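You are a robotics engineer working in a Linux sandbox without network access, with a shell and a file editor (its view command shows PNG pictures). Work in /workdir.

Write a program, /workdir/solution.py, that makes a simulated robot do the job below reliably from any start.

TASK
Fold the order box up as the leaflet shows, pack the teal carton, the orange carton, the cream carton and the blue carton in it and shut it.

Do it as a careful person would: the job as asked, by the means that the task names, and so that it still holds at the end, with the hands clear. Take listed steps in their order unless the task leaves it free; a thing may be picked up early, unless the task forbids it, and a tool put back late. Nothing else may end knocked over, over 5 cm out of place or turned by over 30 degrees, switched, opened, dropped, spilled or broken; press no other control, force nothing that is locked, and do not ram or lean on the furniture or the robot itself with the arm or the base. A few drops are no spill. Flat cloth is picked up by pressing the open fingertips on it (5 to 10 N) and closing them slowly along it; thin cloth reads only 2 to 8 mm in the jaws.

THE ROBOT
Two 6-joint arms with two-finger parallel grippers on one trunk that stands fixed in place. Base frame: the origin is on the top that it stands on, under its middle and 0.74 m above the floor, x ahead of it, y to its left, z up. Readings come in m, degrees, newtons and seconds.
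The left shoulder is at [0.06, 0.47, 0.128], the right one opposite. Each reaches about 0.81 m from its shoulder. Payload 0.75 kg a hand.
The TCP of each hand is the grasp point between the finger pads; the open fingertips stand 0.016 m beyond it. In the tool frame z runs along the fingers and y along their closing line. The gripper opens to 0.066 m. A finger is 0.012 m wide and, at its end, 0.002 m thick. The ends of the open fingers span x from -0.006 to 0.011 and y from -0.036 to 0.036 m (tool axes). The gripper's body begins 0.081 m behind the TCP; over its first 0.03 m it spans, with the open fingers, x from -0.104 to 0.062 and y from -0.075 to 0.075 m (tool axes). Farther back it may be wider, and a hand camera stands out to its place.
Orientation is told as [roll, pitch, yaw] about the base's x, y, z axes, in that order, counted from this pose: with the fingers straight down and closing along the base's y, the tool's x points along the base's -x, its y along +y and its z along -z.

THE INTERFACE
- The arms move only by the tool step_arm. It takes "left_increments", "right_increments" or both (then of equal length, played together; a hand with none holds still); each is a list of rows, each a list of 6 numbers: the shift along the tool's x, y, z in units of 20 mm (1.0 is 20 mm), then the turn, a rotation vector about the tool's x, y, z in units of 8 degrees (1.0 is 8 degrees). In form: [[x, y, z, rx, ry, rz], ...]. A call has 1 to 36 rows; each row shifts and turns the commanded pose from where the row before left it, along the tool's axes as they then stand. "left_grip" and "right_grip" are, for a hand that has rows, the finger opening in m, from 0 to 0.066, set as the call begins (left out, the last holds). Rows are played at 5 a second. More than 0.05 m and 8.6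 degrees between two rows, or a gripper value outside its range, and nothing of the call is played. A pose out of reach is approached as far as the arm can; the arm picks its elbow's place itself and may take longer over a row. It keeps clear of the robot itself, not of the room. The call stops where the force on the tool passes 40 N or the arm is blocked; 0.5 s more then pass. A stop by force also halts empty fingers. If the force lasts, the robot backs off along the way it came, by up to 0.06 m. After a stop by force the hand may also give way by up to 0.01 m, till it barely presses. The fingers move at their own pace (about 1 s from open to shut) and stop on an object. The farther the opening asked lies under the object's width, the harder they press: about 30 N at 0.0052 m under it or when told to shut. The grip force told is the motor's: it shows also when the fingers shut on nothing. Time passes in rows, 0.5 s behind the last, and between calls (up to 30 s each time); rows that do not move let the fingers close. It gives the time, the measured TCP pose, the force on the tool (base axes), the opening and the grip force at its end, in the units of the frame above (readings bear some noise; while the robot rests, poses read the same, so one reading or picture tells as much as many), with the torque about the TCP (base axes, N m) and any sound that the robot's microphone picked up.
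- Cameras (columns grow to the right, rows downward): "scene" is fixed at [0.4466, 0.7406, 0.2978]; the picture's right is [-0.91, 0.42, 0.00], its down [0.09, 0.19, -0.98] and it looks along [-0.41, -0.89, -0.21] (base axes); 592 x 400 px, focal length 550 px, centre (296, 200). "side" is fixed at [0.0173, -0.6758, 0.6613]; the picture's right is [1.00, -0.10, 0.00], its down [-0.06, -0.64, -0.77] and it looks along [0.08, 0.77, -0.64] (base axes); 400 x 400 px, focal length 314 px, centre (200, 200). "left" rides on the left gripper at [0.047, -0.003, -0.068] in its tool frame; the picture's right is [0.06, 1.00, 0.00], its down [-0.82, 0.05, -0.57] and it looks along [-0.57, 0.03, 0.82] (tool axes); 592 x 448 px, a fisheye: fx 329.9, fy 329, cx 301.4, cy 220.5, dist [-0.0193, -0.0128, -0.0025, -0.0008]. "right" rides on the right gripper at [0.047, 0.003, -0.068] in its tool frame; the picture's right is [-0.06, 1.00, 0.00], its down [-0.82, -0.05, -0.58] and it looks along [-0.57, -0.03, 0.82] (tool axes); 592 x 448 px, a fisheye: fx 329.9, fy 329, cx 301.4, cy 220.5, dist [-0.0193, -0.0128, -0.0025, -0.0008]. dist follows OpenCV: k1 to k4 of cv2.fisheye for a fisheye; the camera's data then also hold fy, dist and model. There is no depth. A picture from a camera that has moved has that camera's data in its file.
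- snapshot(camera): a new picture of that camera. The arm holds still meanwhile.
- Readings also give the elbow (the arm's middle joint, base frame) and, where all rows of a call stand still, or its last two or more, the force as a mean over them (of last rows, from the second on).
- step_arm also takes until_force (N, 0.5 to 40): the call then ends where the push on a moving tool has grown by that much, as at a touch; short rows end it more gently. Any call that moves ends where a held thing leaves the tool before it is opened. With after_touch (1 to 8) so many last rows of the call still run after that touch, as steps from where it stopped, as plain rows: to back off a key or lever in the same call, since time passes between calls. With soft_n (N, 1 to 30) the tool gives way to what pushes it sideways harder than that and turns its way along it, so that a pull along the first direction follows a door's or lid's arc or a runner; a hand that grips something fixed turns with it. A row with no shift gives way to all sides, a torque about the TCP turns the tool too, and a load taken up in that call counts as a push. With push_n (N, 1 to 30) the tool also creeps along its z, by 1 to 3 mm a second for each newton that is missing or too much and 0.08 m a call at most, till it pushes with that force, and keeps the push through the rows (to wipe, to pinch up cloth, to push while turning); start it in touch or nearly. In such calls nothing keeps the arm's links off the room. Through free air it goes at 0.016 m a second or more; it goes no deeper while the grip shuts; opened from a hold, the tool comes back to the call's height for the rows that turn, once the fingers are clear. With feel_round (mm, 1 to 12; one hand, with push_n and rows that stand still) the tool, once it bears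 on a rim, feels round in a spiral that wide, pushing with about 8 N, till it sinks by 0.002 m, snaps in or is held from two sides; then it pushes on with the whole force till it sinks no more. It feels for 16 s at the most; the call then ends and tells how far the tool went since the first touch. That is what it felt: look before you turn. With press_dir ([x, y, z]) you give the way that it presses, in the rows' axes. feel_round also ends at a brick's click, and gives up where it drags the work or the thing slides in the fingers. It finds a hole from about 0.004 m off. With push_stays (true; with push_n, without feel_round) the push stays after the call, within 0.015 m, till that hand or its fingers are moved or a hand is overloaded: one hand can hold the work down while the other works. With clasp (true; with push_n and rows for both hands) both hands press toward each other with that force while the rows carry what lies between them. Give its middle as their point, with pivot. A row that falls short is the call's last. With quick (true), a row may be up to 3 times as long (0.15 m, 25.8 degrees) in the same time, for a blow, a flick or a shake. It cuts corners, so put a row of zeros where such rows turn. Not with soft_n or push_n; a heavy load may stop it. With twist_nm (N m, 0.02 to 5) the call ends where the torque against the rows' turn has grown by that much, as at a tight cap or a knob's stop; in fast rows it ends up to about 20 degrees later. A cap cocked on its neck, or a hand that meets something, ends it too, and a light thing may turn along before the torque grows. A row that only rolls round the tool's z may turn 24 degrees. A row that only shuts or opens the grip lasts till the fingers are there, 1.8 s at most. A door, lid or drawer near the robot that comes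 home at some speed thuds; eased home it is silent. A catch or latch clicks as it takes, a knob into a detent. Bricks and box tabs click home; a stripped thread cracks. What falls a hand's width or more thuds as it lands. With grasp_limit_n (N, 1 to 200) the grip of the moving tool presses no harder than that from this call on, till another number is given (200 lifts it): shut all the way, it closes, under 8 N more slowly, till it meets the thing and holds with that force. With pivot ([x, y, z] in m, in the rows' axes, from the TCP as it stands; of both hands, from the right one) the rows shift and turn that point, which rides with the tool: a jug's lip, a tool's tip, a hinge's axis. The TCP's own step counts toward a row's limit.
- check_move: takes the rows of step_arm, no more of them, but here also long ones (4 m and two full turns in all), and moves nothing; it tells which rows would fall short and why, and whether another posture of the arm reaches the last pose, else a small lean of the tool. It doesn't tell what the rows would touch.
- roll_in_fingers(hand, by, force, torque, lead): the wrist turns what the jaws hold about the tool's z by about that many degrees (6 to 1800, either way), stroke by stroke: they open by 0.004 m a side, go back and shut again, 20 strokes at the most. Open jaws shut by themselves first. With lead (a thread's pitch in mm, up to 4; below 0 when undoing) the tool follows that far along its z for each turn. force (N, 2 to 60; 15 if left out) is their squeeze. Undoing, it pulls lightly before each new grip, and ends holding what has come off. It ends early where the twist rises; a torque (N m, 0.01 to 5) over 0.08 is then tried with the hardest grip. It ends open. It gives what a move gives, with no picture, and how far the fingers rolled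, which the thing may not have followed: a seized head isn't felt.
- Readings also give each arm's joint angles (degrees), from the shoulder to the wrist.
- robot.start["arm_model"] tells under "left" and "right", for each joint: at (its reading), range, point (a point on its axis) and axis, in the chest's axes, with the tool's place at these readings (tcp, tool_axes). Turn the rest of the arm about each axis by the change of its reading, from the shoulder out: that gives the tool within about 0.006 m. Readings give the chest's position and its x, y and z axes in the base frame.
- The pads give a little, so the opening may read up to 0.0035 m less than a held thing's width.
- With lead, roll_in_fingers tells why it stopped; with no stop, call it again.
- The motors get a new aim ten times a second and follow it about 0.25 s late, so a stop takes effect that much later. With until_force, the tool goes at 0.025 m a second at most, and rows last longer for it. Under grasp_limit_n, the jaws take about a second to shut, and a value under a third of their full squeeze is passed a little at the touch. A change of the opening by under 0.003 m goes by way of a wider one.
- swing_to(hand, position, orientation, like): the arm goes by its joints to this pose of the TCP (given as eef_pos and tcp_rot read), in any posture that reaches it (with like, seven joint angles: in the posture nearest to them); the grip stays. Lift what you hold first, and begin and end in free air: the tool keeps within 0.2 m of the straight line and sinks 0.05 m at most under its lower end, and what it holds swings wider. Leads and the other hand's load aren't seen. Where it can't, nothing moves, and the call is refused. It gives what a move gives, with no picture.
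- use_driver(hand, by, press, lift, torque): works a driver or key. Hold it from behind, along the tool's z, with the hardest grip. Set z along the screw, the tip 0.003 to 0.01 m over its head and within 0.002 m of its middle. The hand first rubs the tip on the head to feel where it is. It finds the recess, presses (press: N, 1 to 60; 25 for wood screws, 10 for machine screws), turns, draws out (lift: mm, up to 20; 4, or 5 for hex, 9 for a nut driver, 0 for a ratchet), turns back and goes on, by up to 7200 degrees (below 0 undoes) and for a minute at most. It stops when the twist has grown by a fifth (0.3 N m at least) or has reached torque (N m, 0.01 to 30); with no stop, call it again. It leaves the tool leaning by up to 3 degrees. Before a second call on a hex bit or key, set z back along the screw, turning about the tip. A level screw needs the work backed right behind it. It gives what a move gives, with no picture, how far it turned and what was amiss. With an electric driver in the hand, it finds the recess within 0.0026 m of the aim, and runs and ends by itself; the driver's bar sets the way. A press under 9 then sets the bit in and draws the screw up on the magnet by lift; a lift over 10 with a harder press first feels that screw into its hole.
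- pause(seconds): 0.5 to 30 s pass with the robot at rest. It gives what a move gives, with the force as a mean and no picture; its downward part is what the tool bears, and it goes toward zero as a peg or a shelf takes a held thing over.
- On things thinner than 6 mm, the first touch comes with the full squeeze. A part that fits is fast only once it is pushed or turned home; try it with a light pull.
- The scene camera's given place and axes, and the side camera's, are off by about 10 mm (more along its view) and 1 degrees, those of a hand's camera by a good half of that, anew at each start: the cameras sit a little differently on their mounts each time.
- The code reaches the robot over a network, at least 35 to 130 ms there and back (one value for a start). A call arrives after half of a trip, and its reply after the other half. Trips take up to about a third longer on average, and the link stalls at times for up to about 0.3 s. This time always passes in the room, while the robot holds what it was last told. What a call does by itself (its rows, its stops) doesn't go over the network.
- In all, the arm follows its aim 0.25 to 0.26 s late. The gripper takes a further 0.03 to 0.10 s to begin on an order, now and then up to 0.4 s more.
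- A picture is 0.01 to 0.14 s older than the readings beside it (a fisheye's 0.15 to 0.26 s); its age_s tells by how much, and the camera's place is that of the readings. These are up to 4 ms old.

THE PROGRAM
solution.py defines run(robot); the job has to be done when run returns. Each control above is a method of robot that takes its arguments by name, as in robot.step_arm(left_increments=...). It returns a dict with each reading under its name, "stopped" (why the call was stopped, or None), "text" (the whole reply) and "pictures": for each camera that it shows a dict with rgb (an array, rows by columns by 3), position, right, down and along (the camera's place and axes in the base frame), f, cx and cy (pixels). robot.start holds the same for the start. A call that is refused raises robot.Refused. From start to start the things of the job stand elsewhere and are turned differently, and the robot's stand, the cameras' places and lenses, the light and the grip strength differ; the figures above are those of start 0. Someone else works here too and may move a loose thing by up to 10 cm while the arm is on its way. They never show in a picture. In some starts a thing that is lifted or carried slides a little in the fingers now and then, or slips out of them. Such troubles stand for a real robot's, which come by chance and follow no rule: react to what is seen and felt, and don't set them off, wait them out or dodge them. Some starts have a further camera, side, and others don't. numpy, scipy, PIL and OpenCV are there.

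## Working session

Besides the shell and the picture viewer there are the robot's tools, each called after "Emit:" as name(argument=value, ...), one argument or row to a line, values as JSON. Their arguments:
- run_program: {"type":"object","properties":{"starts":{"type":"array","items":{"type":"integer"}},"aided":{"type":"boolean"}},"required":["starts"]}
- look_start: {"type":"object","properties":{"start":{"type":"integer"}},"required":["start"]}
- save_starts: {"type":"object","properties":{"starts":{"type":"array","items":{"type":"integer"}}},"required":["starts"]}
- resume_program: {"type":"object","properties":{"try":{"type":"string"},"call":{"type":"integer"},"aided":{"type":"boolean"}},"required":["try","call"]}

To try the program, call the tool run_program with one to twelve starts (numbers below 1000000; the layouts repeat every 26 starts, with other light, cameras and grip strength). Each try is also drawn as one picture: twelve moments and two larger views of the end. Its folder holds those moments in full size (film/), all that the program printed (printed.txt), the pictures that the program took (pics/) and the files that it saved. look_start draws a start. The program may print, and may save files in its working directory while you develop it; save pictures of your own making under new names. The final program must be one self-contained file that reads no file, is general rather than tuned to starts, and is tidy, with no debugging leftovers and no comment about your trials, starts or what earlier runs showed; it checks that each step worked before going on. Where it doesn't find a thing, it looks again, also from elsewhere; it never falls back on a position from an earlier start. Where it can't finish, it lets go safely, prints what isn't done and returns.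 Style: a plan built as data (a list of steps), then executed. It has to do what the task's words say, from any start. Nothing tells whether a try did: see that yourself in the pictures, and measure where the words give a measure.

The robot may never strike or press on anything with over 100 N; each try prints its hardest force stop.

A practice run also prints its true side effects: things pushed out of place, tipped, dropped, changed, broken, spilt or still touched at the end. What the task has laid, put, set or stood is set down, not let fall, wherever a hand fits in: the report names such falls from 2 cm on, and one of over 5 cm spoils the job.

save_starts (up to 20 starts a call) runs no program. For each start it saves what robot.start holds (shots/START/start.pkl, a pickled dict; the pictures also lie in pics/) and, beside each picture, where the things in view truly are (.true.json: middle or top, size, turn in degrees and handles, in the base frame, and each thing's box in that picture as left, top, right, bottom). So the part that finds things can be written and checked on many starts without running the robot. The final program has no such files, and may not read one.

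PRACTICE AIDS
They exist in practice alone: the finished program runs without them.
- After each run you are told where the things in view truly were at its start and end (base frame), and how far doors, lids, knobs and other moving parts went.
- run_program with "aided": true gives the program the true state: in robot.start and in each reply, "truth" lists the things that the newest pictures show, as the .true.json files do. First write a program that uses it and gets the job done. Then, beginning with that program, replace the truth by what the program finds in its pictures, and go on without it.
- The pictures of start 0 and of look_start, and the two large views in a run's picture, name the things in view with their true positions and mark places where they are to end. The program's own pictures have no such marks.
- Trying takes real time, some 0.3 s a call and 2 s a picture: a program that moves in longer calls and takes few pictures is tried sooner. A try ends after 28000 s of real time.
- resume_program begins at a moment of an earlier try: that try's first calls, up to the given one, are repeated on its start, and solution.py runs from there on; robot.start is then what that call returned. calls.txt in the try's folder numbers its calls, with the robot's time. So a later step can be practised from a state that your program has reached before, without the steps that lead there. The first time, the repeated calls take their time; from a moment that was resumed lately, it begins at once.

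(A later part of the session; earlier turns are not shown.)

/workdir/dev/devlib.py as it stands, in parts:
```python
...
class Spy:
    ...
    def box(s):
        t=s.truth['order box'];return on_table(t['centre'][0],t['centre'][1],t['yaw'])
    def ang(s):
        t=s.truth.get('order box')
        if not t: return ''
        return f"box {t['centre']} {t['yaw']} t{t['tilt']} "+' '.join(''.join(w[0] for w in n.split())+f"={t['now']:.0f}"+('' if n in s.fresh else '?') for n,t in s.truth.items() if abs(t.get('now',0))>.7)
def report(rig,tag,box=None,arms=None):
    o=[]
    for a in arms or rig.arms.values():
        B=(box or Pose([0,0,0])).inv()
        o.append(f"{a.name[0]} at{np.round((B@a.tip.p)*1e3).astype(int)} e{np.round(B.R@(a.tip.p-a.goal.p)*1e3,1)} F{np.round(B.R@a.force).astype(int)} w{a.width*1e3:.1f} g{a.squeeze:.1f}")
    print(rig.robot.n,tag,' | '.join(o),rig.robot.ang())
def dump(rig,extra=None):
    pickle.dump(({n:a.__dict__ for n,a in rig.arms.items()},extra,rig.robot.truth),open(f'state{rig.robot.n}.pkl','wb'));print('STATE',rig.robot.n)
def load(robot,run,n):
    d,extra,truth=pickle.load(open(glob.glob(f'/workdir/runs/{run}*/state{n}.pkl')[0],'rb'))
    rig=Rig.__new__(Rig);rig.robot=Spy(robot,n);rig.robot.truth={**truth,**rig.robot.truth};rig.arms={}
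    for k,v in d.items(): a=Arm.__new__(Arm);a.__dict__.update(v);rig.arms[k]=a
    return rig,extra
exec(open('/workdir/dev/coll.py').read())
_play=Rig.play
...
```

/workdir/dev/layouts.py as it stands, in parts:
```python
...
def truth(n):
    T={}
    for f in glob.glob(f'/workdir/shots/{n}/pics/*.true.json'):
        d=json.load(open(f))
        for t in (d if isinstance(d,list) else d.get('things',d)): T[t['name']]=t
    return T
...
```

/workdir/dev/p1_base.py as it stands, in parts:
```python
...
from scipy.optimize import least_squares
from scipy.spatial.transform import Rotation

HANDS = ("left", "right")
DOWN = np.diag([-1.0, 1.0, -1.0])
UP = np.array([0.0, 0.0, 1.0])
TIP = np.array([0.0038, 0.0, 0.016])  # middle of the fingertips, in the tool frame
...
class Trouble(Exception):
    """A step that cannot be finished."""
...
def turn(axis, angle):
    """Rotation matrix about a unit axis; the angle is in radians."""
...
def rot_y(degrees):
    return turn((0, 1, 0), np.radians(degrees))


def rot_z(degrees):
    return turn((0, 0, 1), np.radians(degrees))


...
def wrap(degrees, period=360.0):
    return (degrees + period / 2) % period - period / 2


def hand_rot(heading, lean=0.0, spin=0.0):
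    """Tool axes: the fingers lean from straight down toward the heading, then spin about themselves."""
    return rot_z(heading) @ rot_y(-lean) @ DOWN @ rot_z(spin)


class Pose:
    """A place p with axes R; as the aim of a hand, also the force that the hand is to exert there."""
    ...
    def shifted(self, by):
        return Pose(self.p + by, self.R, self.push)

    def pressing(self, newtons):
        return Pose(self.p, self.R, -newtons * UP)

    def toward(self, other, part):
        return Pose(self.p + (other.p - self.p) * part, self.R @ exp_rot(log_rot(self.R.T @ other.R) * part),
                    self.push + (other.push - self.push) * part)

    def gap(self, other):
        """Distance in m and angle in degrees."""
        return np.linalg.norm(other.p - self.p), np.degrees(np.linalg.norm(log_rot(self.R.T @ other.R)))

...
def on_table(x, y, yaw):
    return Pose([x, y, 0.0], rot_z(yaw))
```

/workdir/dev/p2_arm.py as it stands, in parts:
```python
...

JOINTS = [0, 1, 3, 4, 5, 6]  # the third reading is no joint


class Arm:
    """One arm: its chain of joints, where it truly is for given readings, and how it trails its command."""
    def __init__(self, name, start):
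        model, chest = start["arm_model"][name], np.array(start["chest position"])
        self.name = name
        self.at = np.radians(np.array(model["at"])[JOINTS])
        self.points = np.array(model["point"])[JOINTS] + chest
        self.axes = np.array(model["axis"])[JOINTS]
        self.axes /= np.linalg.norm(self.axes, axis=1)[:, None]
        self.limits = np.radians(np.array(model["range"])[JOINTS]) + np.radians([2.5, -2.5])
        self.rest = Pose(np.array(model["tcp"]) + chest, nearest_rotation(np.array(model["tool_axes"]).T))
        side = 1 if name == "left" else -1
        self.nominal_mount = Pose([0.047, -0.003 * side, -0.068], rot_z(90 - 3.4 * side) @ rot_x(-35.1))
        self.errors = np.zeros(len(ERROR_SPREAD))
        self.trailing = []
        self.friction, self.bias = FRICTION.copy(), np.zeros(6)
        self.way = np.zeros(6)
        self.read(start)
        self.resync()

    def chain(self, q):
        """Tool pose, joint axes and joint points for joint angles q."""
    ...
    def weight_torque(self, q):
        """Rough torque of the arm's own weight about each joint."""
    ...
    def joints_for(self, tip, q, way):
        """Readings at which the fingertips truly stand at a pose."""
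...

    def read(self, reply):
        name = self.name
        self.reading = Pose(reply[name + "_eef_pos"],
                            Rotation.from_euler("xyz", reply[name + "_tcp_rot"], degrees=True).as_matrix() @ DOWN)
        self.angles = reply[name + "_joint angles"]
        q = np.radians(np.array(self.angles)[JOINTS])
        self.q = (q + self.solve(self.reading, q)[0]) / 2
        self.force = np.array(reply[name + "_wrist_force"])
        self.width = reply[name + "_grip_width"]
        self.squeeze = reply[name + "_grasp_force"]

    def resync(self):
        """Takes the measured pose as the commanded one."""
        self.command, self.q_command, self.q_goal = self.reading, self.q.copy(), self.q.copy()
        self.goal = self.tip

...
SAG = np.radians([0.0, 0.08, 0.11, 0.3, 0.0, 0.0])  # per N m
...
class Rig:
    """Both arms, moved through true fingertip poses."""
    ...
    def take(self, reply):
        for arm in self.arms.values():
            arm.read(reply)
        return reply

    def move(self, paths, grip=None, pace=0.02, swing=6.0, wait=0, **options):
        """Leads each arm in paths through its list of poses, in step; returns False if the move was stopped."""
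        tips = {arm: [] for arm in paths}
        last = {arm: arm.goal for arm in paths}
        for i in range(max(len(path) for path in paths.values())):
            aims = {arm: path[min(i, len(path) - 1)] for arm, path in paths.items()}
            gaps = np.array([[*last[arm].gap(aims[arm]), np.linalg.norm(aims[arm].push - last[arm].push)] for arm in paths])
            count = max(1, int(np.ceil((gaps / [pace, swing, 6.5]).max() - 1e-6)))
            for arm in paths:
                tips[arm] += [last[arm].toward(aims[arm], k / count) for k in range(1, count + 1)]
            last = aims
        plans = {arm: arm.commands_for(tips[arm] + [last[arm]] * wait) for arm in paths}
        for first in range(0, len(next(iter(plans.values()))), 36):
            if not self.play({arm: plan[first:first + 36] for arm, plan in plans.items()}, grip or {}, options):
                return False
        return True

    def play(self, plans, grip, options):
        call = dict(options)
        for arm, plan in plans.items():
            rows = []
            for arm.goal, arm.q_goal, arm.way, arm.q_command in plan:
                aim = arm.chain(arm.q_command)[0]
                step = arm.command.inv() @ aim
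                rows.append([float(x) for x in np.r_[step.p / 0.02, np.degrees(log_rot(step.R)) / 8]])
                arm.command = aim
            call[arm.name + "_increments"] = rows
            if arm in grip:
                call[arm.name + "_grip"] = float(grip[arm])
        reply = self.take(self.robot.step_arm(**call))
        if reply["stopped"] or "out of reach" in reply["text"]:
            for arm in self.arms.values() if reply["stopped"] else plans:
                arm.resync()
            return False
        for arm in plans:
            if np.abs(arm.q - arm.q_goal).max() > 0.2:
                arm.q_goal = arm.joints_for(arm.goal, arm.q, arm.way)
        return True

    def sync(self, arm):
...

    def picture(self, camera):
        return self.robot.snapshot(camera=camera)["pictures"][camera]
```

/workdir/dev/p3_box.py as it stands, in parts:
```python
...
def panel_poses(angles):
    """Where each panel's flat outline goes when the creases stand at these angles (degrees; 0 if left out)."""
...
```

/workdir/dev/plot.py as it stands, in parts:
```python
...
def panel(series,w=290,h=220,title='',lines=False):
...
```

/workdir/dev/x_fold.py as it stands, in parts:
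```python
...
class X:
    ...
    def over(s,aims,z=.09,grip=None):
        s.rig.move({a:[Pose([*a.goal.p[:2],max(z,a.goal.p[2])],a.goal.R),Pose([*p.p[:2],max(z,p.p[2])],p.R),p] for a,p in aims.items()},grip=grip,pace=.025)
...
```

```bash
cd /workdir; python3 - <<'E'
s=open('dev/p2_arm.py').read()
s=s.replace('''    def read(self, reply):''','''    def postures(self, tips):
        """Rough joint angles along fingertip poses, for the better of the two wrist flips, and their margin in degrees."""
        sign, rows = self.axes[0, 2], []
        for tip in tips:
            wrist = tip @ (-TIP - [0, 0, HAND_LENGTH]) - self.shoulder
            out = np.hypot(wrist[0], wrist[1])
            bend = np.arccos(np.clip((wrist @ wrist - UPPER_ARM ** 2 - FOREARM ** 2) / (2 * UPPER_ARM * FOREARM), -1, 1))
            lift = np.arctan2(out, wrist[2]) - np.arctan2(FOREARM * np.sin(bend), UPPER_ARM + FOREARM * np.cos(bend))
            heading = np.arctan2(wrist[1], wrist[0])
            M = (turn(UP, heading) @ turn((0, 1, 0), lift + bend)).T @ tip.R
            rows.append([sign * heading, lift - CRANK, bend + CRANK, sign * np.arctan2(M[1, 2], M[0, 2]),
                         np.arccos(np.clip(M[2, 2], -1, 1)), sign * np.arctan2(M[2, 1], -M[2, 0])])
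        best = (-np.inf, None)
        for flip in (0, 1):
            q = np.array(rows) * [1, 1, 1, 1, 1 - 2 * flip, 1] + np.pi * flip * np.array([0, 0, 0, 1, 0, 1])
            q = np.unwrap(wrap(q, 2 * np.pi), axis=0)
            margin = np.degrees(min((q - self.limits[:, 0]).min(), (self.limits[:, 1] - q).min(),
                                    np.abs(q[:, 4]).min() - 0.1, (q[:, 2].min() - CRANK) / 2 - 0.1))
            best = max(best, (min(margin, 25) - np.abs(q[:, 3]).max(), q), key=lambda pair: pair[0])
        return best[1], best[0] + np.abs(best[1][:, 3]).max()

    def read(self, reply):''')
s=s.replace('''        side = 1 if name == "left" else -1
''','''        self.shoulder = self.chain(np.zeros(6))[2][1]
        side = 1 if name == "left" else -1
''')
s=s.replace('''JOINTS = [0, 1, 3, 4, 5, 6]  # the third reading is no joint
''','''JOINTS = [0, 1, 3, 4, 5, 6]  # the third reading is no joint
UPPER_ARM, FOREARM, HAND_LENGTH, CRANK = 0.3059, 0.3, 0.2, np.radians(11.24)
''')
s=s.replace('''    def picture(self, camera):''','''    def swing(self, arm, tip, q):
        """Goes through free air by the joints to a fingertip pose, in the posture nearest to q."""
        q = arm.joints_for(tip, q, arm.way)
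        way = np.where(np.abs(q - arm.q) > 0.02, np.sign(q - arm.q), arm.way)
        command = q + arm.friction * way - SAG * arm.weight_torque(q) + arm.bias
        aim = arm.chain(command)[0]
        angles = Rotation.from_matrix(aim.R @ DOWN).as_euler("xyz", degrees=True)
        reply = self.take(self.robot.swing_to(hand=arm.name, position=aim.p.tolist(), orientation=angles.tolist(),
                                              like=np.insert(np.degrees(command), 2, 0).tolist()))
        if reply["stopped"] or np.abs(arm.q - q).max() > 0.2:
            for each in self.arms.values():
                each.resync()
            raise Trouble(f"the {arm.name} arm did not arrive")
        arm.goal, arm.q_goal, arm.way, arm.command, arm.q_command = tip, q, way, aim, command

    def picture(self, camera):''')
open('dev/p2_arm.py','w').write(s)
E
cat > dev/p5_room.py <<'E'


# ---------------------------------------------------------------- room to move

def shell(low, high, heights, top_low=None, top_high=None):
    """Points on a tapered block of the hand; mm, across the fingertip frame and up from the fingertips."""
    points = []
    for part in np.linspace(0, 1, (heights[1] - heights[0]) // 10 + 2):
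        a, b = (np.add(foot, np.subtract(top or foot, foot) * part) for foot, top in ((low, top_low), (high, top_high)))
        xs, ys = (np.linspace(a[i], b[i], int((b[i] - a[i]) / 14) + 2) for i in (0, 1))
        points += [(x, y, -np.interp(part, [0, 1], heights)) for x in xs for y in ys
                   if part in (0, 1) or x in xs[[0, -1]] or y in ys[[0, -1]]]
    return np.array(points) / 1000


FINGER = np.vstack([shell((-8, 0.5), (7, 4.5), (7, 65), (-32, 6), (23, 27)), shell((-32, 6), (23, 27), (65, 90), (-22, 8), (15, 27))])
BODY = np.vstack([shell((-30, -75), (16, 75), (90, 117)), shell((-45, -16), (28, 16), (100, 150)),
                  shell((-127, -27), (-45, 27), (110, 157)), shell((15, -11), (60, 11), (80, 110)),
                  shell((-33, -33), (33, 33), (150, 245))])
FINGERS = 2 * len(FINGER)
RODS = [((0, 0, 0), (0, 0, 0.08), 0.046), ((0, 0, 0.09), (-0.2, 0, 0.59), 0.022),  # the mast
        ((0.06, 0.47, -0.06), (0.06, 0.47, -0.05), 0.13), ((0.06, -0.47, -0.06), (0.06, -0.47, -0.05), 0.13),  # the feet
        ((0.06, 0.47, 0), (0.06, 0.47, 0.13), 0.06), ((0.06, -0.47, 0), (0.06, -0.47, 0.13), 0.06)]
ROOMY, TIGHT = 0.02, 0.004


def arm_points(arm, q, tip, width):
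    """Points on the fingers, on the hand's body and on the forearm, in this order."""
    finger = FINGER + [0, width / 2, 0]
    _, axes, joints = arm.chain(q)
    ring = 0.033 * np.array([turn(axes[3], angle) @ axes[2] for angle in np.arange(0, 6, 0.7)])
    forearm = np.linspace(joints[2], joints[4], 16)[:, None] + ring
    return np.vstack([tip @ np.vstack([finger, finger * [1, -1, 1], BODY]), forearm.reshape(-1, 3)])


def gap_to_rod(points, a, b, radius):
    along = np.subtract(b, a)
    off = points - a
    off -= np.clip(off @ along / (along @ along), 0, 1)[:, None] * along
    return np.sqrt((off * off).sum(axis=1).min()) - radius


def gaps_to_block(points, pose, low, high):
    inside = (points - pose.p) @ pose.R
    off = np.maximum(np.maximum(low - inside, inside - high), 0)
    return np.sqrt((off * off).sum(axis=1))


def gap_between(points, others):
    return min(cKDTree(others).query(points, distance_upper_bound=2 * ROOMY)[0].min(), 2 * ROOMY)


def panel_blocks(box, angles):
    return {name: (box @ pose, np.r_[PANELS[name][3].min(axis=0), 0], np.r_[PANELS[name][3].max(axis=0), CARD])
            for name, pose in panel_poses(angles).items()}


class Reach:
    """One way for an arm to do a job: the fingertip poses that mark it (box frame), the opening and a style."""

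    def __init__(self, arm, poses, width, cost=0.0, **style):
        self.arm, self.poses, self.width, self.cost = arm, poses, width, cost
        self.__dict__.update(style)

    def rate(self, box, blocks, states, touched):
        """Finds the postures and the least room, in m. The box passes through states while the hand does its job."""
        tips = [box @ pose for pose in self.poses]
        self.q, degrees = self.arm.postures(tips)
        self.room, self.why = degrees / 1000, "joints"
        if self.room > TIGHT:
            self.points = [arm_points(self.arm, q, tip, self.width) for q, tip in zip(self.q, tips)]
            points = np.vstack(self.points)
            gaps = [(gap_to_rod(points, *rod), "robot") for rod in RODS]
            gaps += [(2 * gaps_to_block(points, *block).min(), name) for name, block in blocks.items()]
            gaps += [(min(part[FINGERS:, 2].min() for part in self.points), "table")]
            for i in range(max(len(states), len(tips))):
                points = self.points[min(i, len(tips) - 1)]
                for name, block in states[min(i, len(states) - 1)].items():
                    off = gaps_to_block(points, *block)
                    gaps.append((2 * off[FINGERS:].min(), name))
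                    if name not in touched:
                        gaps.append((4 * off[:FINGERS].min(), name))
            self.room, self.why = min(gaps + [(self.room, self.why)])
        return self.room


def best_pair(box, blocks, first, second):
    """The two reaches, of different arms, that leave the most room at the least cost. Each side: reaches, states, touched."""
    usable = []
    for reaches, states, touched in (first, second):
        states = [panel_blocks(box, angles) for angles in states]
        rated = [reach for reach in reaches if reach.rate(box, blocks, states, touched) > TIGHT]
        usable.append(sorted(rated, key=lambda reach: reach.cost - min(reach.room, ROOMY)))
    best = (-np.inf, None)
    for a in usable[0]:
        for b in usable[1]:
            cost = a.cost + b.cost
            if a.arm is not b.arm and min(a.room, b.room, ROOMY) - cost > best[0]:
                room = min(a.room, b.room, ROOMY, gap_between(np.vstack(b.points), np.vstack(a.points)) - 0.006)
                if room > TIGHT and room - cost > best[0]:
                    best = (room - cost, (a, b))
    if best[1] is None:
        raise Trouble("there is no room for both hands")
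    return best[1]
E
sed -i 's/^from scipy.spatial.transform import Rotation/from scipy.spatial import cKDTree\nfrom scipy.spatial.transform import Rotation/' dev/p1_base.py
python3 - <<'E'
import sys,pickle,time; sys.path.insert(0,'dev')
from devlib import *
S=pickle.load(open(f'shots/24/start.pkl','rb'))
for h in HANDS:
    a=Arm(h,S)
    for tip in (Pose([.2,.1,.05],hand_rot(-90,20,90)),Pose([.2,-.1,.05],hand_rot(30,40,-90)),Pose([.3,0,.05],hand_rot(0,0,0))):
        q,m=a.postures([tip]);print(h,np.degrees(q),m,(a.chain(q[0])[0]@Pose(TIP)).gap(tip))
print(len(FINGER),len(BODY))
E
```

```text
left [[  65.32    3.75  120.91   13.47   37.81 -124.08]] 25.0 (np.float64(0.00031588700884951476), np.float64(0.0623233440989782))
left [[  88.4    70.94   11.24  -38.25  114.02 -162.57]] -5.729577951308226 (np.float64(0.03639674040604901), np.float64(0.06319796524495588))
left [[62.59 38.97 62.15  0.   78.88 62.59]] 19.72503718866305 (np.float64(0.00027482339978488325), np.float64(0.06679863736782404))
right [[  78.06   68.02   11.24   -4.7   120.26 -103.61]] -5.729577951308226 (np.float64(0.06384496303159219), np.float64(0.06558574858265008))
right [[ 86.66   5.16 128.23 -59.69  38.46  12.59]] 25.0 (np.float64(0.0003390590113258295), np.float64(0.06688453317040954))
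right [[62.59 38.97 62.15  0.   78.88 62.59]] 19.72503718866305 (np.float64(0.0003535045562657451), np.float64(0.06604783903198345))
116 794
```

```bash
cd /workdir; cat > dev/p6_ways.py <<'E'


# ---------------------------------------------------------------- ways to place the hands (box frame)

HOVER = 0.065


def crease_frame(name, along=0.0):
    """Origin on the table under a crease of the flat blank; x points across it toward the parent panel."""
    _, point, axis, _ = PANELS[name]
    inward = np.cross(axis, UP)
    return Pose(point * [1, 1, 0] + np.abs(axis) * along, np.c_[inward, np.cross(UP, inward), UP])


def rear_finger(x, z, lean, spin, width, push=(0, 0), skew=0.0):
    """Hand pose in a crease frame that has the tip of the rear finger at x, z."""
    R = hand_rot(skew, lean, spin)
    return Pose(np.array([x, 0, z]) + R[:, 1] * np.sign(spin) * width / 2, R, (push[0], 0, push[1]))


def on_arc(angle, radius, behind):
    """x and z of a point behind a panel that stands at an angle."""
    c, s = np.cos(np.radians(angle)), np.sin(np.radians(angle))
    return -radius * c - behind * s, CARD / 2 + radius * s - behind * c


def arc_force(angle, along, across):
    c, s = np.cos(np.radians(angle)), np.sin(np.radians(angle))
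    return along * c + across * s, -along * s + across * c


def with_hover(poses, height=HOVER):
    return [poses[0].shifted(UP * height)] + poses


def presses(arms, places, motions=()):
    """Shut fingers that press on a flat part at one of these places; with motions, they take it along."""
    turns = [(heading, lean, spin) for heading in range(0, 360, 30) for lean in (0, 15, 30, 42) for spin in (0, 90, -90, 180)
             if lean or not spin]
    reaches = []
    for number, (u, v) in enumerate(places):
        for heading, lean, spin in turns:
            pose = Pose([u, v, CARD], hand_rot(heading, lean, spin))
            poses = with_hover([pose]) + [motion @ pose for motion in motions]
            reaches += [Reach(arm, poses, 0.0, 0.002 * number + (lean / 42) ** 2 * 0.006) for arm in arms]
    return reaches


def lifts(arms, name, length, top):
    """A finger that prises a flat panel up by its edge, gets under it and carries it over."""
    reaches, width = [], 0.055
    for number, along in enumerate(ALONG_CREASE[name.split()[-1]]):
        frame = crease_frame(name, along)
        for spin in (90, -90):
            prise = [rear_finger(-length, 0, 8, spin, width), rear_finger(*on_arc(32, length, 0), -12, spin, width)]
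            for lean in (40, 32):
                for skew in (0, 12, -12, 25, -25):
                    carry = [rear_finger(*on_arc(angle, radius, 0), lean, spin, width, skew=skew)
                             for angle, radius in ((0, length + 0.012), (top / 2, length - 0.01), (top, length - 0.01))]
                    poses = with_hover([frame @ pose for pose in prise + carry])
                    cost = 0.001 * number + abs(skew) / 5000 + (40 - lean) / 4000
                    reaches += [Reach(arm, poses, width, cost, frame=frame, spin=spin, lean=lean, skew=skew) for arm in arms]
    return reaches, [{name: angle} for angle in (0, 0, 32, 10, top / 2, top)]


ALONG_CREASE = {"side": (0, 0.025, -0.025), "wing": (0.19, 0.21, 0.178), "flap": (0, 0.03, -0.03), "front": (0, 0.022, -0.022)}


def astride(name, place, down, spin, angles):
    """Hand pose with a panel between the fingertips, which lie at a place of it and point along a direction of the sheet."""
    z, y = np.r_[down, 0.0], UP * spin
    return panel_poses(angles)[name] @ Pose([*place, CARD / 2], np.c_[np.cross(y, z), y, z])


def ear_forks(arms, name, angles, top):
    """Fingers astride an ear, which turn it about its crease."""
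    su, sv = np.sign(PANELS[name][3][0])
    states = [{name: angle} for angle in np.r_[angles[name], np.linspace(angles[name], top, 5)]]
    reaches = []
    for spin in (1, -1):
        for tilt in (0, 15, -15, 28):
            down = (-su * np.cos(np.radians(tilt)), -sv * np.sin(np.radians(tilt)))
            grip = dict(name=name, place=(su * 0.13, sv * 0.104), down=down, spin=spin)
            poses = with_hover([astride(**grip, angles={**angles, **state}) for state in states[1:]], 0.04)
            reaches += [Reach(arm, poses, 0.02, abs(tilt) / 4000, grip=grip) for arm in arms]
    return reaches, states
E
cat > dev/station.py <<'E'
import sys,pickle,time; sys.path.insert(0,'/workdir/dev')
from layouts import *
S=pickle.load(open(f'/workdir/shots/24/start.pkl','rb'));arms=[Arm(h,S) for h in HANDS]
def room(layout):
    if layout=='B': tray=Pose([.12,-.23,0],rot_z(-90));leaf=Pose([.46,0,0],rot_y(30))
    else: tray=Pose([.135,.195,0],rot_z(90));leaf=Pose([-.19,0,0],rot_z(180)@rot_y(30))
    return {'tray':(tray,np.array([-.1,-.11,0]),np.array([.1,.11,.024])),'leaflet':(leaf,np.array([0,-.4,0]),np.array([.2,.4,.33]))}
FLOOR=[(0,0),(0,.04),(0,-.04),(.045,0),(-.045,0)]
ALL=set(PANELS)
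def test(layout,box,what):
    A={n:0 for n in PANELS};blocks=room(layout);out=[]
    def pair(tag,ways,states,touch,places,htouch):
        st=[{**A,**s} for s in states]
        try: a,b=best_pair(box,blocks,(ways,st,touch),(presses(arms,places),[st[0],st[-1]],htouch))
        except Trouble as e: out.append(f"{tag}: NONE {max(w.room for w in ways)*1e3:.0f}");return
        g=gap_between(np.vstack(b.points),np.vstack(a.points))
        out.append(f"{tag}: {a.arm.name[0]} {a.room*1e3:.0f}({a.why}) c{a.cost*1e3:.0f} h {b.room*1e3:.0f}({b.why}) c{b.cost*1e3:.0f} gap{g*1e3:.0f}")
    for s in('left','right'):
        n=s+' side'
        if 's' in what: pair(n,*lifts(arms,n,.048,132),{n,s+' front ear',s+' back ear'},FLOOR[:3],{'floor'})
        A[n]=80
    for s in('left','right'):
        for e in(' front ear',' back ear'):
            n=s+e
            if 'e' in what: pair(n,*ear_forks(arms,n,A,160),{n,s+' side'},[(0,.04 if 'front' in e else -.04),(-.05 if s=='right' else .05,0),(0,.17)],{'floor','lid'})
            A[n]=88
    if 'f' in what: pair('front',*lifts(arms,'front',.101,90),{'front','top','inner'},[(0,.02),(.035,.04),(-.035,.04),(0,.1)],{'floor','back'})
    A.update({'front':90,'top':90,'inner':90,'left side':90,'right side':90})
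    for n in('left wing','right wing','flap'):
        if 'w' in what: pair(n,*lifts(arms,n,.0398,160),{n,'lid'},[(0,.18),(.03,.17),(-.03,.17),(0,.15)],{'lid'})
        A[n]=88
    return out
if __name__=='__main__':
    for spec in sys.argv[1:]:
        l,x,y,yaw,what=spec.split(',');t=time.time()
        o=test(l,on_table(float(x),float(y),float(yaw)),what);print(spec,f'{time.time()-t:.0f}s\n  '+'\n  '.join(o))
E
python3 dev/station.py B,.17,.15,-90,sefw B,.065,.16,-90,w A,.2,-.12,90,sefw A,.29,-.135,83,w
```

```text
B,.17,.15,-90,sefw 27s
  left side: l 19(joints) c3 h 20(joints) c7 gap25
  right side: r 10(joints) c1 h 24(joints) c5 gap16
  left front ear: l 21(joints) c4 h 17(joints) c3 gap29
  left back ear: l 22(joints) c4 h 17(joints) c3 gap25
  right front ear: NONE -6
  right back ear: r 23(joints) c4 h 24(joints) c3 gap28
  front: l 9(robot) c2 h 14(joints) c3 gap17
  left wing: l 25(joints) c0 h 22(joints) c8 gap28
  right wing: NONE 1
  flap: NONE 4
B,.065,.16,-90,w 18s
  left wing: l 25(joints) c1 h 19(joints) c5 gap25
  right wing: NONE 17
  flap: l 22(joints) c2 h 11(right wing) c5 gap20
A,.2,-.12,90,sefw 29s
  left side: r 21(joints) c2 h 20(joints) c5 gap29
  right side: l 14(joints) c2 h 16(joints) c3 gap23
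  left front ear: r 23(joints) c4 h 22(joints) c3 gap25
  left back ear: r 20(joints) c4 h 22(joints) c3 gap29
  right front ear: l 19(joints) c0 h 25(joints) c4 gap40
  right back ear: l 11(robot) c4 h 25(joints) c3 gap28
  front: r 20(joints) c2 h 19(right back ear) c3 gap33
  left wing: r 12(joints) c3 h 11(joints) c5 gap26
  right wing: NONE 3
  flap: NONE 0
A,.29,-.135,83,w 16s
  left wing: r 16(joints) c8 h 25(joints) c5 gap29
  right wing: l 15(joints) c4 h 25(joints) c7 gap19
  flap: NONE -6
```

```bash
cd /workdir; cat > dev/p7_job.py <<'E'


# ---------------------------------------------------------------- the job

FLOOR_PLACES = [(0, 0), (0, 0.04), (0, -0.04)]
EVERYTHING = set(PANELS)


class Hands:
    """Travel, holding and the other moves that all steps share."""

    def __init__(self, robot):
        self.rig = Rig(robot)
        self.arms = list(self.rig.arms.values())
        self.box, self.angles, self.blocks = None, dict.fromkeys(PANELS, 0.0), {}

    def move(self, paths, **options):
        """Leads the arms through poses of the box frame."""
        self.rig.move({arm: [self.box @ pose for pose in path] for arm, path in paths.items()}, **options)

    def pause(self, seconds):
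        self.rig.take(self.rig.robot.pause(seconds=seconds))

    def other(self, arm):
        return self.arms[arm is self.arms[0]]

    def choose(self, first, second):
        return best_pair(self.box, self.blocks, *((reaches, [{**self.angles, **state} for state in states], touched)
                                                  for reaches, states, touched in (first, second)))

    def room_on_way(self, arm, q):
        """Least room that an arm has while it swings to these joint angles."""
        points = np.vstack([arm_points(arm, at, arm.chain(at)[0] @ Pose(TIP), arm.width) for at in np.linspace(arm.q, q, 14)[1:-1]])
        other = self.other(arm)
        blocks = [*self.blocks.values(), *(panel_blocks(self.box, self.angles).values() if self.box else ())]
        return min([gap_between(points, arm_points(other, other.q, other.tip, other.width)), points[:, 2].min()]
                   + [gap_to_rod(points, *rod) for rod in RODS] + [gaps_to_block(points, *block).min() for block in blocks])

    def travel(self, arm, tip, q):
        """Swings an arm to a pose of the base frame, directly or by a raised place on its own side."""
        for height, pull in ((None, 0), (0.06, 0.0), (0.1, 0.06), (0.12, 0.14)):
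            stops = [(tip, q)]
            if height:
                away = np.r_[arm.shoulder[:2] + [0.2, 0] - tip.p[:2], 0]
                start = arm.tip if np.linalg.norm(away) < 0.1 else tip
                away = np.r_[arm.shoulder[:2] + [0.2, 0] - start.p[:2], 0]
                via = start.shifted(UP * height + pull * away / max(np.linalg.norm(away), 0.1))
                try:
                    stops.insert(0, (via, arm.joints_for(via, q if start is tip else arm.q, arm.way)))
                except Trouble:
                    continue
            here, rooms = arm.q, []
            for _, there in stops:
                rooms.append(self.room_on_way(arm, there))
                arm.q = there
            arm.q = here
            if min(rooms) > 0.008:
                for stop in stops:
                    self.rig.swing(arm, *stop)
                return
        raise Trouble(f"the {arm.name} arm finds no free way")

    def park(self, arm):
        tip = Pose([0.27, arm.shoulder[1] * 0.85, 0.2], hand_rot(0))
        if arm.goal.gap(tip)[0] > 0.01:
            self.travel(arm, tip, arm.postures([tip])[0][0])

    def go_over(self, reach):
        self.travel(reach.arm, self.box @ reach.poses[0], reach.q[0])

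    def lift(self, arm, by=HOVER):
        here = arm.goal.pressing(0)
        self.rig.move({arm: [here, here.shifted(UP * by)]})

    def hold_down(self, reach, newtons):
        arm, pose = reach.arm, reach.poses[1]
        self.go_over(reach)
        self.move({arm: [pose.shifted(UP * 0.008)]}, grip={arm: 0.0}, pace=0.012)
        self.move({arm: [pose.shifted(UP * 0.0015).pressing(newtons)]}, pace=0.003)

    def leave(self, work, hold):
        """Takes the holding hand off the box and parks both."""
        self.park(work.arm)
        self.lift(hold.arm)
        self.park(hold.arm)


class Job(Hands):

    def slide(self, station):
        """Both hands press on the floor and the lid and take the box to another place on the table."""
        motions = [self.box.inv() @ self.box.toward(station, part) for part in (0.5, 1)]
        reaches = self.choose(*((presses(self.arms, places, motions), [{}], EVERYTHING)
                                for places in ([(0, -0.03), (0.05, -0.03), (-0.05, -0.03)], [(0, 0.17), (0.05, 0.15), (-0.05, 0.15)])))
        for reach in reaches:
            self.hold_down(reach, 9)
        way = [self.box.toward(station, part) for part in np.linspace(0, 1, 6)[1:]]
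        self.rig.move({reach.arm: [box @ reach.poses[1].shifted(UP * 0.0015).pressing(9) for box in way] for reach in reaches}, pace=0.01, swing=2)
        self.box = station
        self.lift(reaches[0].arm)
        self.leave(*reaches)
        self.look()

    def prise(self, work, length, squeeze=8.0, goal=30.0, lifting=5.0):
        """Presses a finger pad against a flat panel's edge and lifts it by friction, till the crease gives."""
        arm, width = work.arm, min(length - 0.004, 0.055)

        def at(x, z, push=(0, 0), tilt=0.0):
            return work.frame @ rear_finger(x, z, 8 - tilt, work.spin, width, push)

        def finger():
            return (self.box @ work.frame).inv() @ (arm.tip @ [0, -np.sign(work.spin) * arm.width / 2, 0])

        self.move({arm: [at(-length - 0.005, 0.012), at(-length - 0.005, 0.006)]}, grip={arm: width}, pace=0.01)
        self.move({arm: [at(-length - 0.005, -0.001, (0, -1))]}, pace=0.003)
        table, push = finger()[2], 2 * squeeze
        self.move({arm: [at(-length - 0.005 * (1 - k), table, (push * k, -3 - 0.3 * push * k)) for k in (0.25, 0.5, 0.75, 1)]}, pace=0.002)
        o = f'prise z0={table*1e3:.1f} g{arm.squeeze}'
        for _ in range(3):
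            if arm.squeeze > squeeze - 1.5:
                break
            push += min(6, 2 * (squeeze - arm.squeeze))
            self.move({arm: [at(-length, table, (push, -3 - 0.3 * push))]}); o += f' g{arm.squeeze}'
        start, reached = finger()[[0, 2]] + [length, 0], 0.0; o += f' x0={start[0]*1e3:.1f}'
        for angle in range(0, 56, 4):
            force = arc_force(reached + 4, push, lifting * min(1, (reached + 4) / 12))
            self.move({arm: [at(*(start + on_arc(angle, length, 0.0015)), force, min(20, reached + 2))]}, pace=0.003)
            now = np.degrees(np.arcsin(np.clip((finger()[2] - start[1]) / length, 0, 1))); o += f' |{now:.0f} g{arm.squeeze}'
            if arm.squeeze < 2:
                break
            reached = now
            push += np.clip(2 * (squeeze - arm.squeeze), -3, 4)
            if reached > goal:
                break
        x, z = start + on_arc(reached, length, 0.0015)
        self.move({arm: [at(x, z, tilt=min(20, reached)), at(-length - 0.014, z + 0.004), work.poses[0]]}, pace=0.008)
        print(o, f'N{push:.0f}', self.rig.robot.ang())
        return reached

    def carry_over(self, work, length, top, torque, radius, seconds):
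        """Gets the rear finger under a prised panel and folds it to an angle."""
        arm = work.arm

        def at(x, z, push=(0, 0)):
            return work.frame @ rear_finger(x, z, work.lean, work.spin, work.width, push, work.skew)

        self.move({arm: [at(-length - 0.012, 0.035), at(-length - 0.008, 0.003)]}, grip={arm: work.width}, pace=0.01)
        self.move({arm: [at(-length + 0.005, 0.003)]}, pace=0.004)
        arc = [(angle, np.interp(angle, [20, 55], [length - 0.006, radius]), np.interp(angle, [10, 50], [0.005, 0.002]))
               for angle in np.linspace(0.7 / length, top, 12)]
        self.move({arm: [at(*on_arc(*place), arc_force(place[0], 0, torque / place[1])) for place in arc]}, pace=0.006)
        report(self.rig, 'top', self.box)
        if seconds:
            self.pause(seconds)
        return at

    def prise_up(self, name, length, top, touched, places, holds, **style):
        reaches, states = lifts(self.arms, name, length, top)
        work, hold = self.choose((reaches, states, touched), (presses(self.arms, places), [states[0], states[-1]], holds))
        self.hold_down(hold, 20)
        self.go_over(work)
        for _ in range(4):
            self.look(work.arm)
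            if self.angles[name] * length > 0.26:
                return work, hold
            self.prise(work, length, **style)
        raise Trouble(f"the {name} does not come up")

    def fold_panel(self, name, top, seconds, **style):
        family = {name, PANELS[name][0]} | {child for child in PANELS if PANELS[child][0] == name}
        length, places = (WALL, FLOOR_PLACES) if "side" in name else (0.0398, [(0, 0.18), (0.03, 0.17), (-0.03, 0.17), (0, 0.15)])
        work, hold = self.prise_up(name, length, top, family, places, {PANELS[name][0]}, **style)
        at = self.carry_over(work, length, top, 0.18, length - 0.011, seconds)
        back = [at(*on_arc(angle, length - 0.011, 0.002)) for angle in np.linspace(top, 55, 5)[1:]]
        self.move({work.arm: back + [at(-length, 0.045), at(-length, 0.08)]}, pace=0.012)
        self.angles[name] = 85
        self.look(work.arm)
        self.leave(work, hold)

    def fold_ear(self, name, top=158, seconds=3):
        side = PANELS[name][0]
        su, sv = np.sign(PANELS[name][3][0])
        reaches, states = ear_forks(self.arms, name, self.angles, top)
        work, hold = self.choose((reaches, states, {name, side}),
                                 (presses(self.arms, [(0, -0.04 * sv), (-0.05 * su, 0), (0, 0.17)]), [states[0], states[-1]], {"floor", "lid"}))
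        arm = work.arm
        self.hold_down(hold, 14)
        self.go_over(work)
        self.look(arm)

        def at(angle):
            return astride(**work.grip, angles={**self.angles, name: angle})

        first = self.angles[name]
        self.move({arm: [at(first).shifted(UP * 0.03), at(first)]}, grip={arm: 0.03}, pace=0.008)
        self.move({arm: [at(first)]}, grip={arm: 0.005}, wait=2)
        self.move({arm: [at(angle) for angle in np.linspace(first, top, 14)[1:]]}, pace=0.006)
        report(self.rig, 'ear', self.box)
        self.pause(seconds)
        self.move({arm: [at(angle) for angle in np.linspace(top, 85, 6)[1:]]}, pace=0.008)
        self.move({arm: [at(85), at(85), at(85).shifted(UP * 0.045)]}, grip={arm: 0.025}, pace=0.01)
        self.angles[name] = 85
        self.look(arm)
        self.leave(work, hold)
E
python3 - <<'E'
s=open('/workdir/dev/p2_arm.py').read()
s=s.replace('''in step; returns False if the move was stopped."""''','''in step."""''')
s=s.replace('''            if not self.play({arm: plan[first:first + 36] for arm, plan in plans.items()}, grip or {}, options):
                return False
        return True
''','''            self.play({arm: plan[first:first + 36] for arm, plan in plans.items()}, grip or {}, options)
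''')
s=s.replace('''                arm.resync()
            return False
''','''                arm.resync()
            raise Trouble(f"a move was cut short: {reply['stopped'] or 'out of reach'}")
''')
s=s.replace('''                arm.q_goal = arm.joints_for(arm.goal, arm.q, arm.way)
        return True
''','''                arm.q_goal = arm.joints_for(arm.goal, arm.q, arm.way)
''')
open('/workdir/dev/p2_arm.py','w').write(s)
s=open('/workdir/dev/devlib.py').read()
s=s[:s.index("exec(open('/workdir/dev/coll.py')")]
s+='''
def blocks_for(layout,tray=None):
    if layout=='B': t=Pose([.12,-.23,0],rot_z(-90));leaf=Pose([.46,0,0],rot_y(30))
    else: t=Pose([.135,.195,0],rot_z(90));leaf=Pose([-.19,0,0],rot_z(180)@rot_y(30))
    return {'tray':(t,np.array([-.1,-.11,0]),np.array([.1,.11,.024])),'leaflet':(leaf,np.array([0,-.4,0]),np.array([.2,.4,.33]))}
class Dev(Job):
    pics=True
    def look(s,arm=None):
        R=s.rig.robot
        for a in [arm] if arm else s.arms:
            if s.pics:
                pic=s.rig.picture(a.name)
                pickle.dump((pic,dict(a.__dict__),s.box,dict(s.angles),R.truth,R.fresh,s.off),open(f'view{R.n}.pkl','wb'))
        s.box=s.off@R.box()
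        for n,t in R.truth.items():
            k={'front wall':'front','wall top':'top','inner wall':'inner','back wall':'back','lid flap':'flap'}.get(n,n.replace('lid ',''))
            if k in PANELS and 'now' in t and n in R.fresh: s.angles[k]=t['now']
    def choose(s,a,b):
        r=Job.choose(s,a,b)
        for x in r: print('   use',x.arm.name,f'room {x.room*1e3:.0f} {x.why} cost {x.cost*1e3:.0f}',np.round(x.poses[1].p*1e3),'z',np.round(x.poses[1].R[:,2],2),'x',np.round(x.poses[1].R[:,0],2))
        return r
    def save(s): dump(s.rig,{k:v for k,v in s.__dict__.items() if k not in('rig','arms')})
    def say(s,tag): print('##',s.rig.robot.n,tag,s.rig.robot.ang())
def resume(robot,run,n,cls=None):
    rig,extra=load(robot,run,n);j=(cls or Dev).__new__(cls or Dev);j.rig=rig;j.arms=list(rig.arms.values())
    for a in j.arms: a.shoulder=a.chain(np.zeros(6))[2][1]
    if isinstance(extra,dict): j.__dict__.update(extra)
    else: j.box=extra;j.off=extra@rig.robot.box().inv();j.angles=dict.fromkeys(PANELS,0.);j.blocks=blocks_for('A' if extra.yaw>0 else 'B')
    return j
'''
open('/workdir/dev/devlib.py','w').write(s)
E
python3 dev/station.py B,.18,.13,-90,e B,.19,.14,-85,e &  python3 dev/station.py B,.17,.17,-80,e B,.2,.12,-90,e; wait
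```

```text
B,.17,.17,-80,e 7s
  left front ear: l 21(joints) c4 h 15(joints) c3 gap22
  left back ear: l 21(joints) c4 h 18(joints) c3 gap27
  right front ear: r 7(robot) c4 h 25(joints) c2 gap15
  right back ear: r 15(joints) c4 h 21(joints) c3 gap29
B,.2,.12,-90,e 9s
  left front ear: l 20(joints) c4 h 22(joints) c3 gap29
  left back ear: l 23(joints) c4 h 22(joints) c3 gap25
  right front ear: r 11(robot) c4 h 25(joints) c3 gap28
  right back ear: r 25(joints) c4 h 25(joints) c3 gap28
B,.18,.13,-90,e 9s
  left front ear: l 20(joints) c4 h 21(joints) c3 gap29
  left back ear: l 22(joints) c4 h 21(joints) c3 gap25
  right front ear: NONE -6
  right back ear: r 25(joints) c4 h 25(joints) c3 gap28
B,.19,.14,-85,e 9s
  left front ear: l 21(joints) c4 h 19(joints) c3 gap27
  left back ear: l 22(joints) c4 h 17(joints) c3 gap25
  right front ear: r 12(robot) c4 h 21(joints) c3 gap28
  right back ear: r 22(joints) c4 h 21(joints) c3 gap28
```

```bash
cd /workdir; cat > solution.py <<'E'
import sys; sys.path.insert(0,'/workdir/dev')
import devlib; from devlib import *
def run(robot):
    j=resume(robot,'018_start24',23);j.blocks['leaflet'][0].p[0]=.49
    for a in j.arms: j.lift(a,.03)
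    for a in j.arms: j.park(a)
    j.slide(on_table(.19,.14,-85));j.say('slid');j.save()
    for s in('left','right'): j.fold_panel(s+' side',132,10);j.say(s)
    j.save()
    for s in('left','right'):
        for e in(' front ear',' back ear'): j.fold_ear(s+e);j.say(s+e)
    j.save()
E
```

```text
(no output)
```

Emit:
resume_program(
  try="018_start24",
  call=23,
  aided=true,
)

```text
start 24: the program crashed; ended at 274 s after 121 calls; force stops 0; side effects: none; picture: runs/032_start24/film.png
truly, at the start (base frame, m): order box middle [0.165, 0.116, 0.002], turned -100.0 degrees; teal carton middle [0.073, -0.147, 0.014], turned -93.0 degrees; order box inside top [0.167, 0.116, 0.003], turned -100.0 degrees; orange carton middle [0.064, -0.226, 0.013], turned -99.0 degrees; cream carton middle [0.165, -0.157, 0.013], turned -99.0 degrees; blue carton middle [0.156, -0.237, 0.014], turned -93.0 degrees; order box left back ear middle [0.28, 0.218, 0.002], turned to 0.0 degrees (shut 90.0, open 0.0); order box left lid wing middle [0.37, 0.191, 0.002], turned to 0.0 degrees (shut 90.0, open 0.0); order box left side middle [0.186, 0.235, 0.002], turned to 0.0 degrees (shut 90.0, open 0.0); order box left front ear middle [0.09, 0.252, 0.002], turned to -0.0 degrees (shut 90.0, open 0.0); order box lid middle [0.348, 0.084, 0.002], turned to 0.0 degrees (shut 90.0, open 0.0); order box back wall middle [0.259, 0.099, 0.002], turned to -0.0 degrees (shut 90.0, open 0.0)
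truly, at the end (base frame, m): order box middle [0.19, 0.137, 0.002], turned -100.0 degrees; teal carton middle [0.073, -0.147, 0.014], turned -93.0 degrees; order box inside top [0.192, 0.137, 0.003], turned -100.0 degrees; orange carton middle [0.064, -0.226, 0.013], turned -99.0 degrees; cream carton middle [0.165, -0.157, 0.013], turned -99.0 degrees; blue carton middle [0.156, -0.237, 0.014], turned -93.0 degrees; order box left side middle [0.209, 0.242, 0.023], turned to 65.3 degrees (shut 90.0, open 0.0); order box left back ear middle [0.273, 0.206, 0.035], turned to 86.3 degrees (shut 90.0, open 0.0); order box left front ear middle [0.135, 0.228, 0.036], turned to 86.4 degrees (shut 90.0, open 0.0); order box left lid wing middle [0.396, 0.213, 0.002], turned to 0.3 degrees (shut 90.0, open 0.0); picking tray middle [0.116, -0.192, 0.006], turned -96.0 degrees; order box back wall middle [0.284, 0.12, 0.002], turned to 0.0 degrees (shut 90.0, open 0.0); order box front wall middle [0.096, 0.154, 0.002], turned to 0.1 degrees (shut 90.0, open 0.0); order box lid middle [0.373, 0.105, 0.002], turned to -0.1 degrees (shut 90.0, open 0.0); order box wall top middle [0.069, 0.159, 0.002], turned to -0.0 degrees (shut 90.0, open 0.0); order box inner wall middle [0.042, 0.163, 0.002], turned to -0.0 degrees (shut 90.0, open 0.0)
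truly, parts that move: order box left back ear turns from 90 (shut) to 0 (open) degrees: 0 at the start, 0 to 155.3 on the way, 86.3 at the end; order box left lid wing turns from 90 (shut) to 0 (open) degrees: 0 at the start, 0 to 0.3 on the way, 0.3 at the end; order box left side turns from 90 (shut) to 0 (open) degrees: 0 at the start, 0 to 132.6 on the way, 65.3 at the end; order box left front ear turns from 90 (shut) to 0 (open) degrees: -0 at the start, -0.1 to 151.6 on the way, 86.4 at the end; order box lid turns from 90 (shut) to 0 (open) degrees: 0 at the start, -0.1 to 0 on the way, -0.1 at the end; order box back wall turns from 90 (shut) to 0 (open) degrees: -0 at the start, -0 to 0.1 on the way, 0 at the end; order box right back ear turns from 90 (shut) to 0 (open) degrees: 0 at the start, -4.3 to 0.1 on the way, -0.9 at the end; order box right lid wing turns from 90 (shut) to 0 (open) degrees: 0 at the start, 0 to 0.4 on the way, 0.4 at the end
9  1.8 -1.9] F[15 -2  3] w55.3 g0.8 box [0.189, 0.137, 0.002] -100.0 t0 ls=78 rs=135
## 112 right box [0.189, 0.136, 0.002] -100.0 t0 ls=78 rbe=-1? rs=81? rfe=-1?
STATE 112
   use left room 21 joints cost 4 [-103. -104.   34.] z [ 0.2  -0.26 -0.95] x [ 0.05  0.97 -0.25]
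   use right room 21 joints cost 3 [50.  0.  3.] z [-0.22  0.13 -0.97] x [-0.5  -0.87 -0.  ]
121 ear l at[-91 -35  37] e[-1.  -0.  -0.4] F[-5 -2  0] w6.1 g0.5 | r at[51 -4  3] e[ 2.3 -3.9 -1.9] F[ 3  1 18] w0.0 g23.5 box [0.19, 0.137, 0.002] -100.0 t0 ls=70 lfe=152 rbe=-1 rs=81 rfe=-1
## 128 left front ear box [0.19, 0.137, 0.002] -100.0 t0 ls=70 lfe=86 rbe=-1? rs=81? rfe=-1?
   use left room 16 joints cost 0 [-108.  104.   33.] z [ 0.35  0.   -0.94] x [0. 1. 0.]
   use right room 21 joints cost 3 [50.  0.  3.] z [-0.22  0.13 -0.97] x [-0.5  -0.87 -0.  ]
137 ear l at[-97  36  37] e[-1.2  0.6 -0.5] F[ 6  7 -1] w4.9 g0.4 | r at[52 -4  3] e[ 2.2 -3.8 -1.6] F[ 1  0 18] w0.0 g24.2 box [0.19, 0.137, 0.002] -100.0 t0 lbe=155 ls=66 lfe=86 rbe=-1 rs=81 rfe=-1
## 144 left back ear box [0.19, 0.137, 0.002] -100.0 t0 lbe=86 ls=65 lfe=86 rbe=-1? rs=81? rfe=-1?
Traceback (most recent call last):
  File "solution.py", line 11, in run
    for e in(' front ear',' back ear'): j.fold_ear(s+e);j.say(s+e)
                                        ~~~~~~~~~~^^^^^
  File "/workdir/dev/p7_job.py", line 184, in fold_ear
    work, hold = self.choose((reaches, states, {name, side}),
                 ~~~~~~~~~~~^^^^^^^^^^^^^^^^^^^^^^^^^^^^^^^^^
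  File "/workdir/dev/devlib.py", line 57, in choose
    r=Job.choose(s,a,b)
  File "/workdir/dev/p7_job.py", line 28, in choose
    return best_pair(self.box, self.blocks, *((reaches, [{**self.angles, **state} for state in states], touched)
  File "/workdir/dev/p5_room.py", line 103, in best_pair
    raise Trouble("there is no room for both hands")
devlib.Trouble: there is no room for both hands
```

```bash
cd /workdir; cut -c1-260 runs/032_start24/printed.txt | head -32
```

```text
   use right room 24 joints cost 3 [  0. -30.   3.] z [-0.43  0.25 -0.87] x [ 0.75 -0.43 -0.5 ]
   use left room 25 joints cost 0 [  0. 170.   3.] z [ 0.  0. -1.] x [-1.  0.  0.]
## 40 slid box [0.185, 0.144, 0.002] -93.0 t0 
STATE 40
   use left room 19 joints cost 1 [-117.   25.    4.] z [ 0.14  0.   -0.99] x [-0. -1. -0.]
   use right room 20 joints cost 7 [  0. -40.   3.] z [-0.43  0.25 -0.87] x [ 0.5   0.87 -0.  ]
prise z0=1.1 g4.0 g5.4 g6.6 x0=4.3 |4 g7.1 |7 g8.1 |12 g8.2 |15 g8.1 |18 g8.0 |24 g0.0 N28 box [0.186, 0.137, 0.002] -97.0 t0 ls=3
prise z0=1.0 g3.8 g5.6 g7.1 x0=1.4 |4 g6.2 |8 g7.4 |12 g8.6 |14 g8.0 |18 g7.7 |21 g7.7 |24 g7.3 |27 g7.9 |29 g7.8 |30 g8.1 N33 box [0.187, 0.132, 0.002] -101.0 t0 ls=12
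78 top l at[-54  26  47] e[-1.4  1.  -1. ] F[-7 -7  4] w55.3 g0.1 | r at[ -1 -45   4] e[ 5.  -1.3 -0.9] F[ 8  1 26] w0.0 g25.2 box [0.187, 0.132, 0.002] -101.0 t0 ls=131
## 84 left box [0.188, 0.136, 0.002] -101.0 t0 ls=78
   use right room 16 joints cost 6 [117.  25.   4.] z [-0.14  0.   -0.99] x [ 0. -1. -0.]
   use left room 25 joints cost 5 [  0. -40.   3.] z [ 0.26  0.   -0.97] x [0.97 0.   0.26]
prise z0=-0.4 g7.1 x0=-0.2 |0 g7.9 |2 g8.0 |7 g7.8 |12 g8.2 |15 g8.4 |19 g7.2 |22 g9.0 |28 g8.2 |32 g8.9 N13 box [0.189, 0.138, 0.002] -100.0 t0 ls=78 rs=11
106 top l at[  1 -41   5] e[-3.3 -0.6  0.9] F[-6  1 30] w0.0 g25.4 | r at[55 18 46] e[ 0.9  1.8 -1.9] F[15 -2  3] w55.3 g0.8 box [0.189, 0.137, 0.002] -100.0 t0 ls=78 rs=135
## 112 right box [0.189, 0.136, 0.002] -100.0 t0 ls=78 rbe=-1? rs=81? rfe=-1?
STATE 112
   use left room 21 joints cost 4 [-103. -104.   34.] z [ 0.2  -0.26 -0.95] x [ 0.05  0.97 -0.25]
   use right room 21 joints cost 3 [50.  0.  3.] z [-0.22  0.13 -0.97] x [-0.5  -0.87 -0.  ]
121 ear l at[-91 -35  37] e[-1.  -0.  -0.4] F[-5 -2  0] w6.1 g0.5 | r at[51 -4  3] e[ 2.3 -3.9 -1.9] F[ 3  1 18] w0.0 g23.5 box [0.19, 0.137, 0.002] -100.0 t0 ls=70 lfe=152 rbe=-1 rs=81 rfe=-1
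## 128 left front ear box [0.19, 0.137, 0.002] -100.0 t0 ls=70 lfe=86 rbe=-1? rs=81? rfe=-1?
   use left room 16 joints cost 0 [-108.  104.   33.] z [ 0.35  0.   -0.94] x [0. 1. 0.]
   use right room 21 joints cost 3 [50.  0.  3.] z [-0.22  0.13 -0.97] x [-0.5  -0.87 -0.  ]
137 ear l at[-97  36  37] e[-1.2  0.6 -0.5] F[ 6  7 -1] w4.9 g0.4 | r at[52 -4  3] e[ 2.2 -3.8 -1.6] F[ 1  0 18] w0.0 g24.2 box [0.19, 0.137, 0.002] -100.0 t0 lbe=155 ls=66 lfe=86 rbe=-1 rs=81 rfe=-1
## 144 left back ear box [0.19, 0.137, 0.002] -100.0 t0 lbe=86 ls=65 lfe=86 rbe=-1? rs=81? rfe=-1?
Traceback (most recent call last):
  File "solution.py", line 11, in run
    for e in(' front ear',' back ear'): j.fold_ear(s+e);j.say(s+e)
                                        ~~~~~~~~~~^^^^^
```

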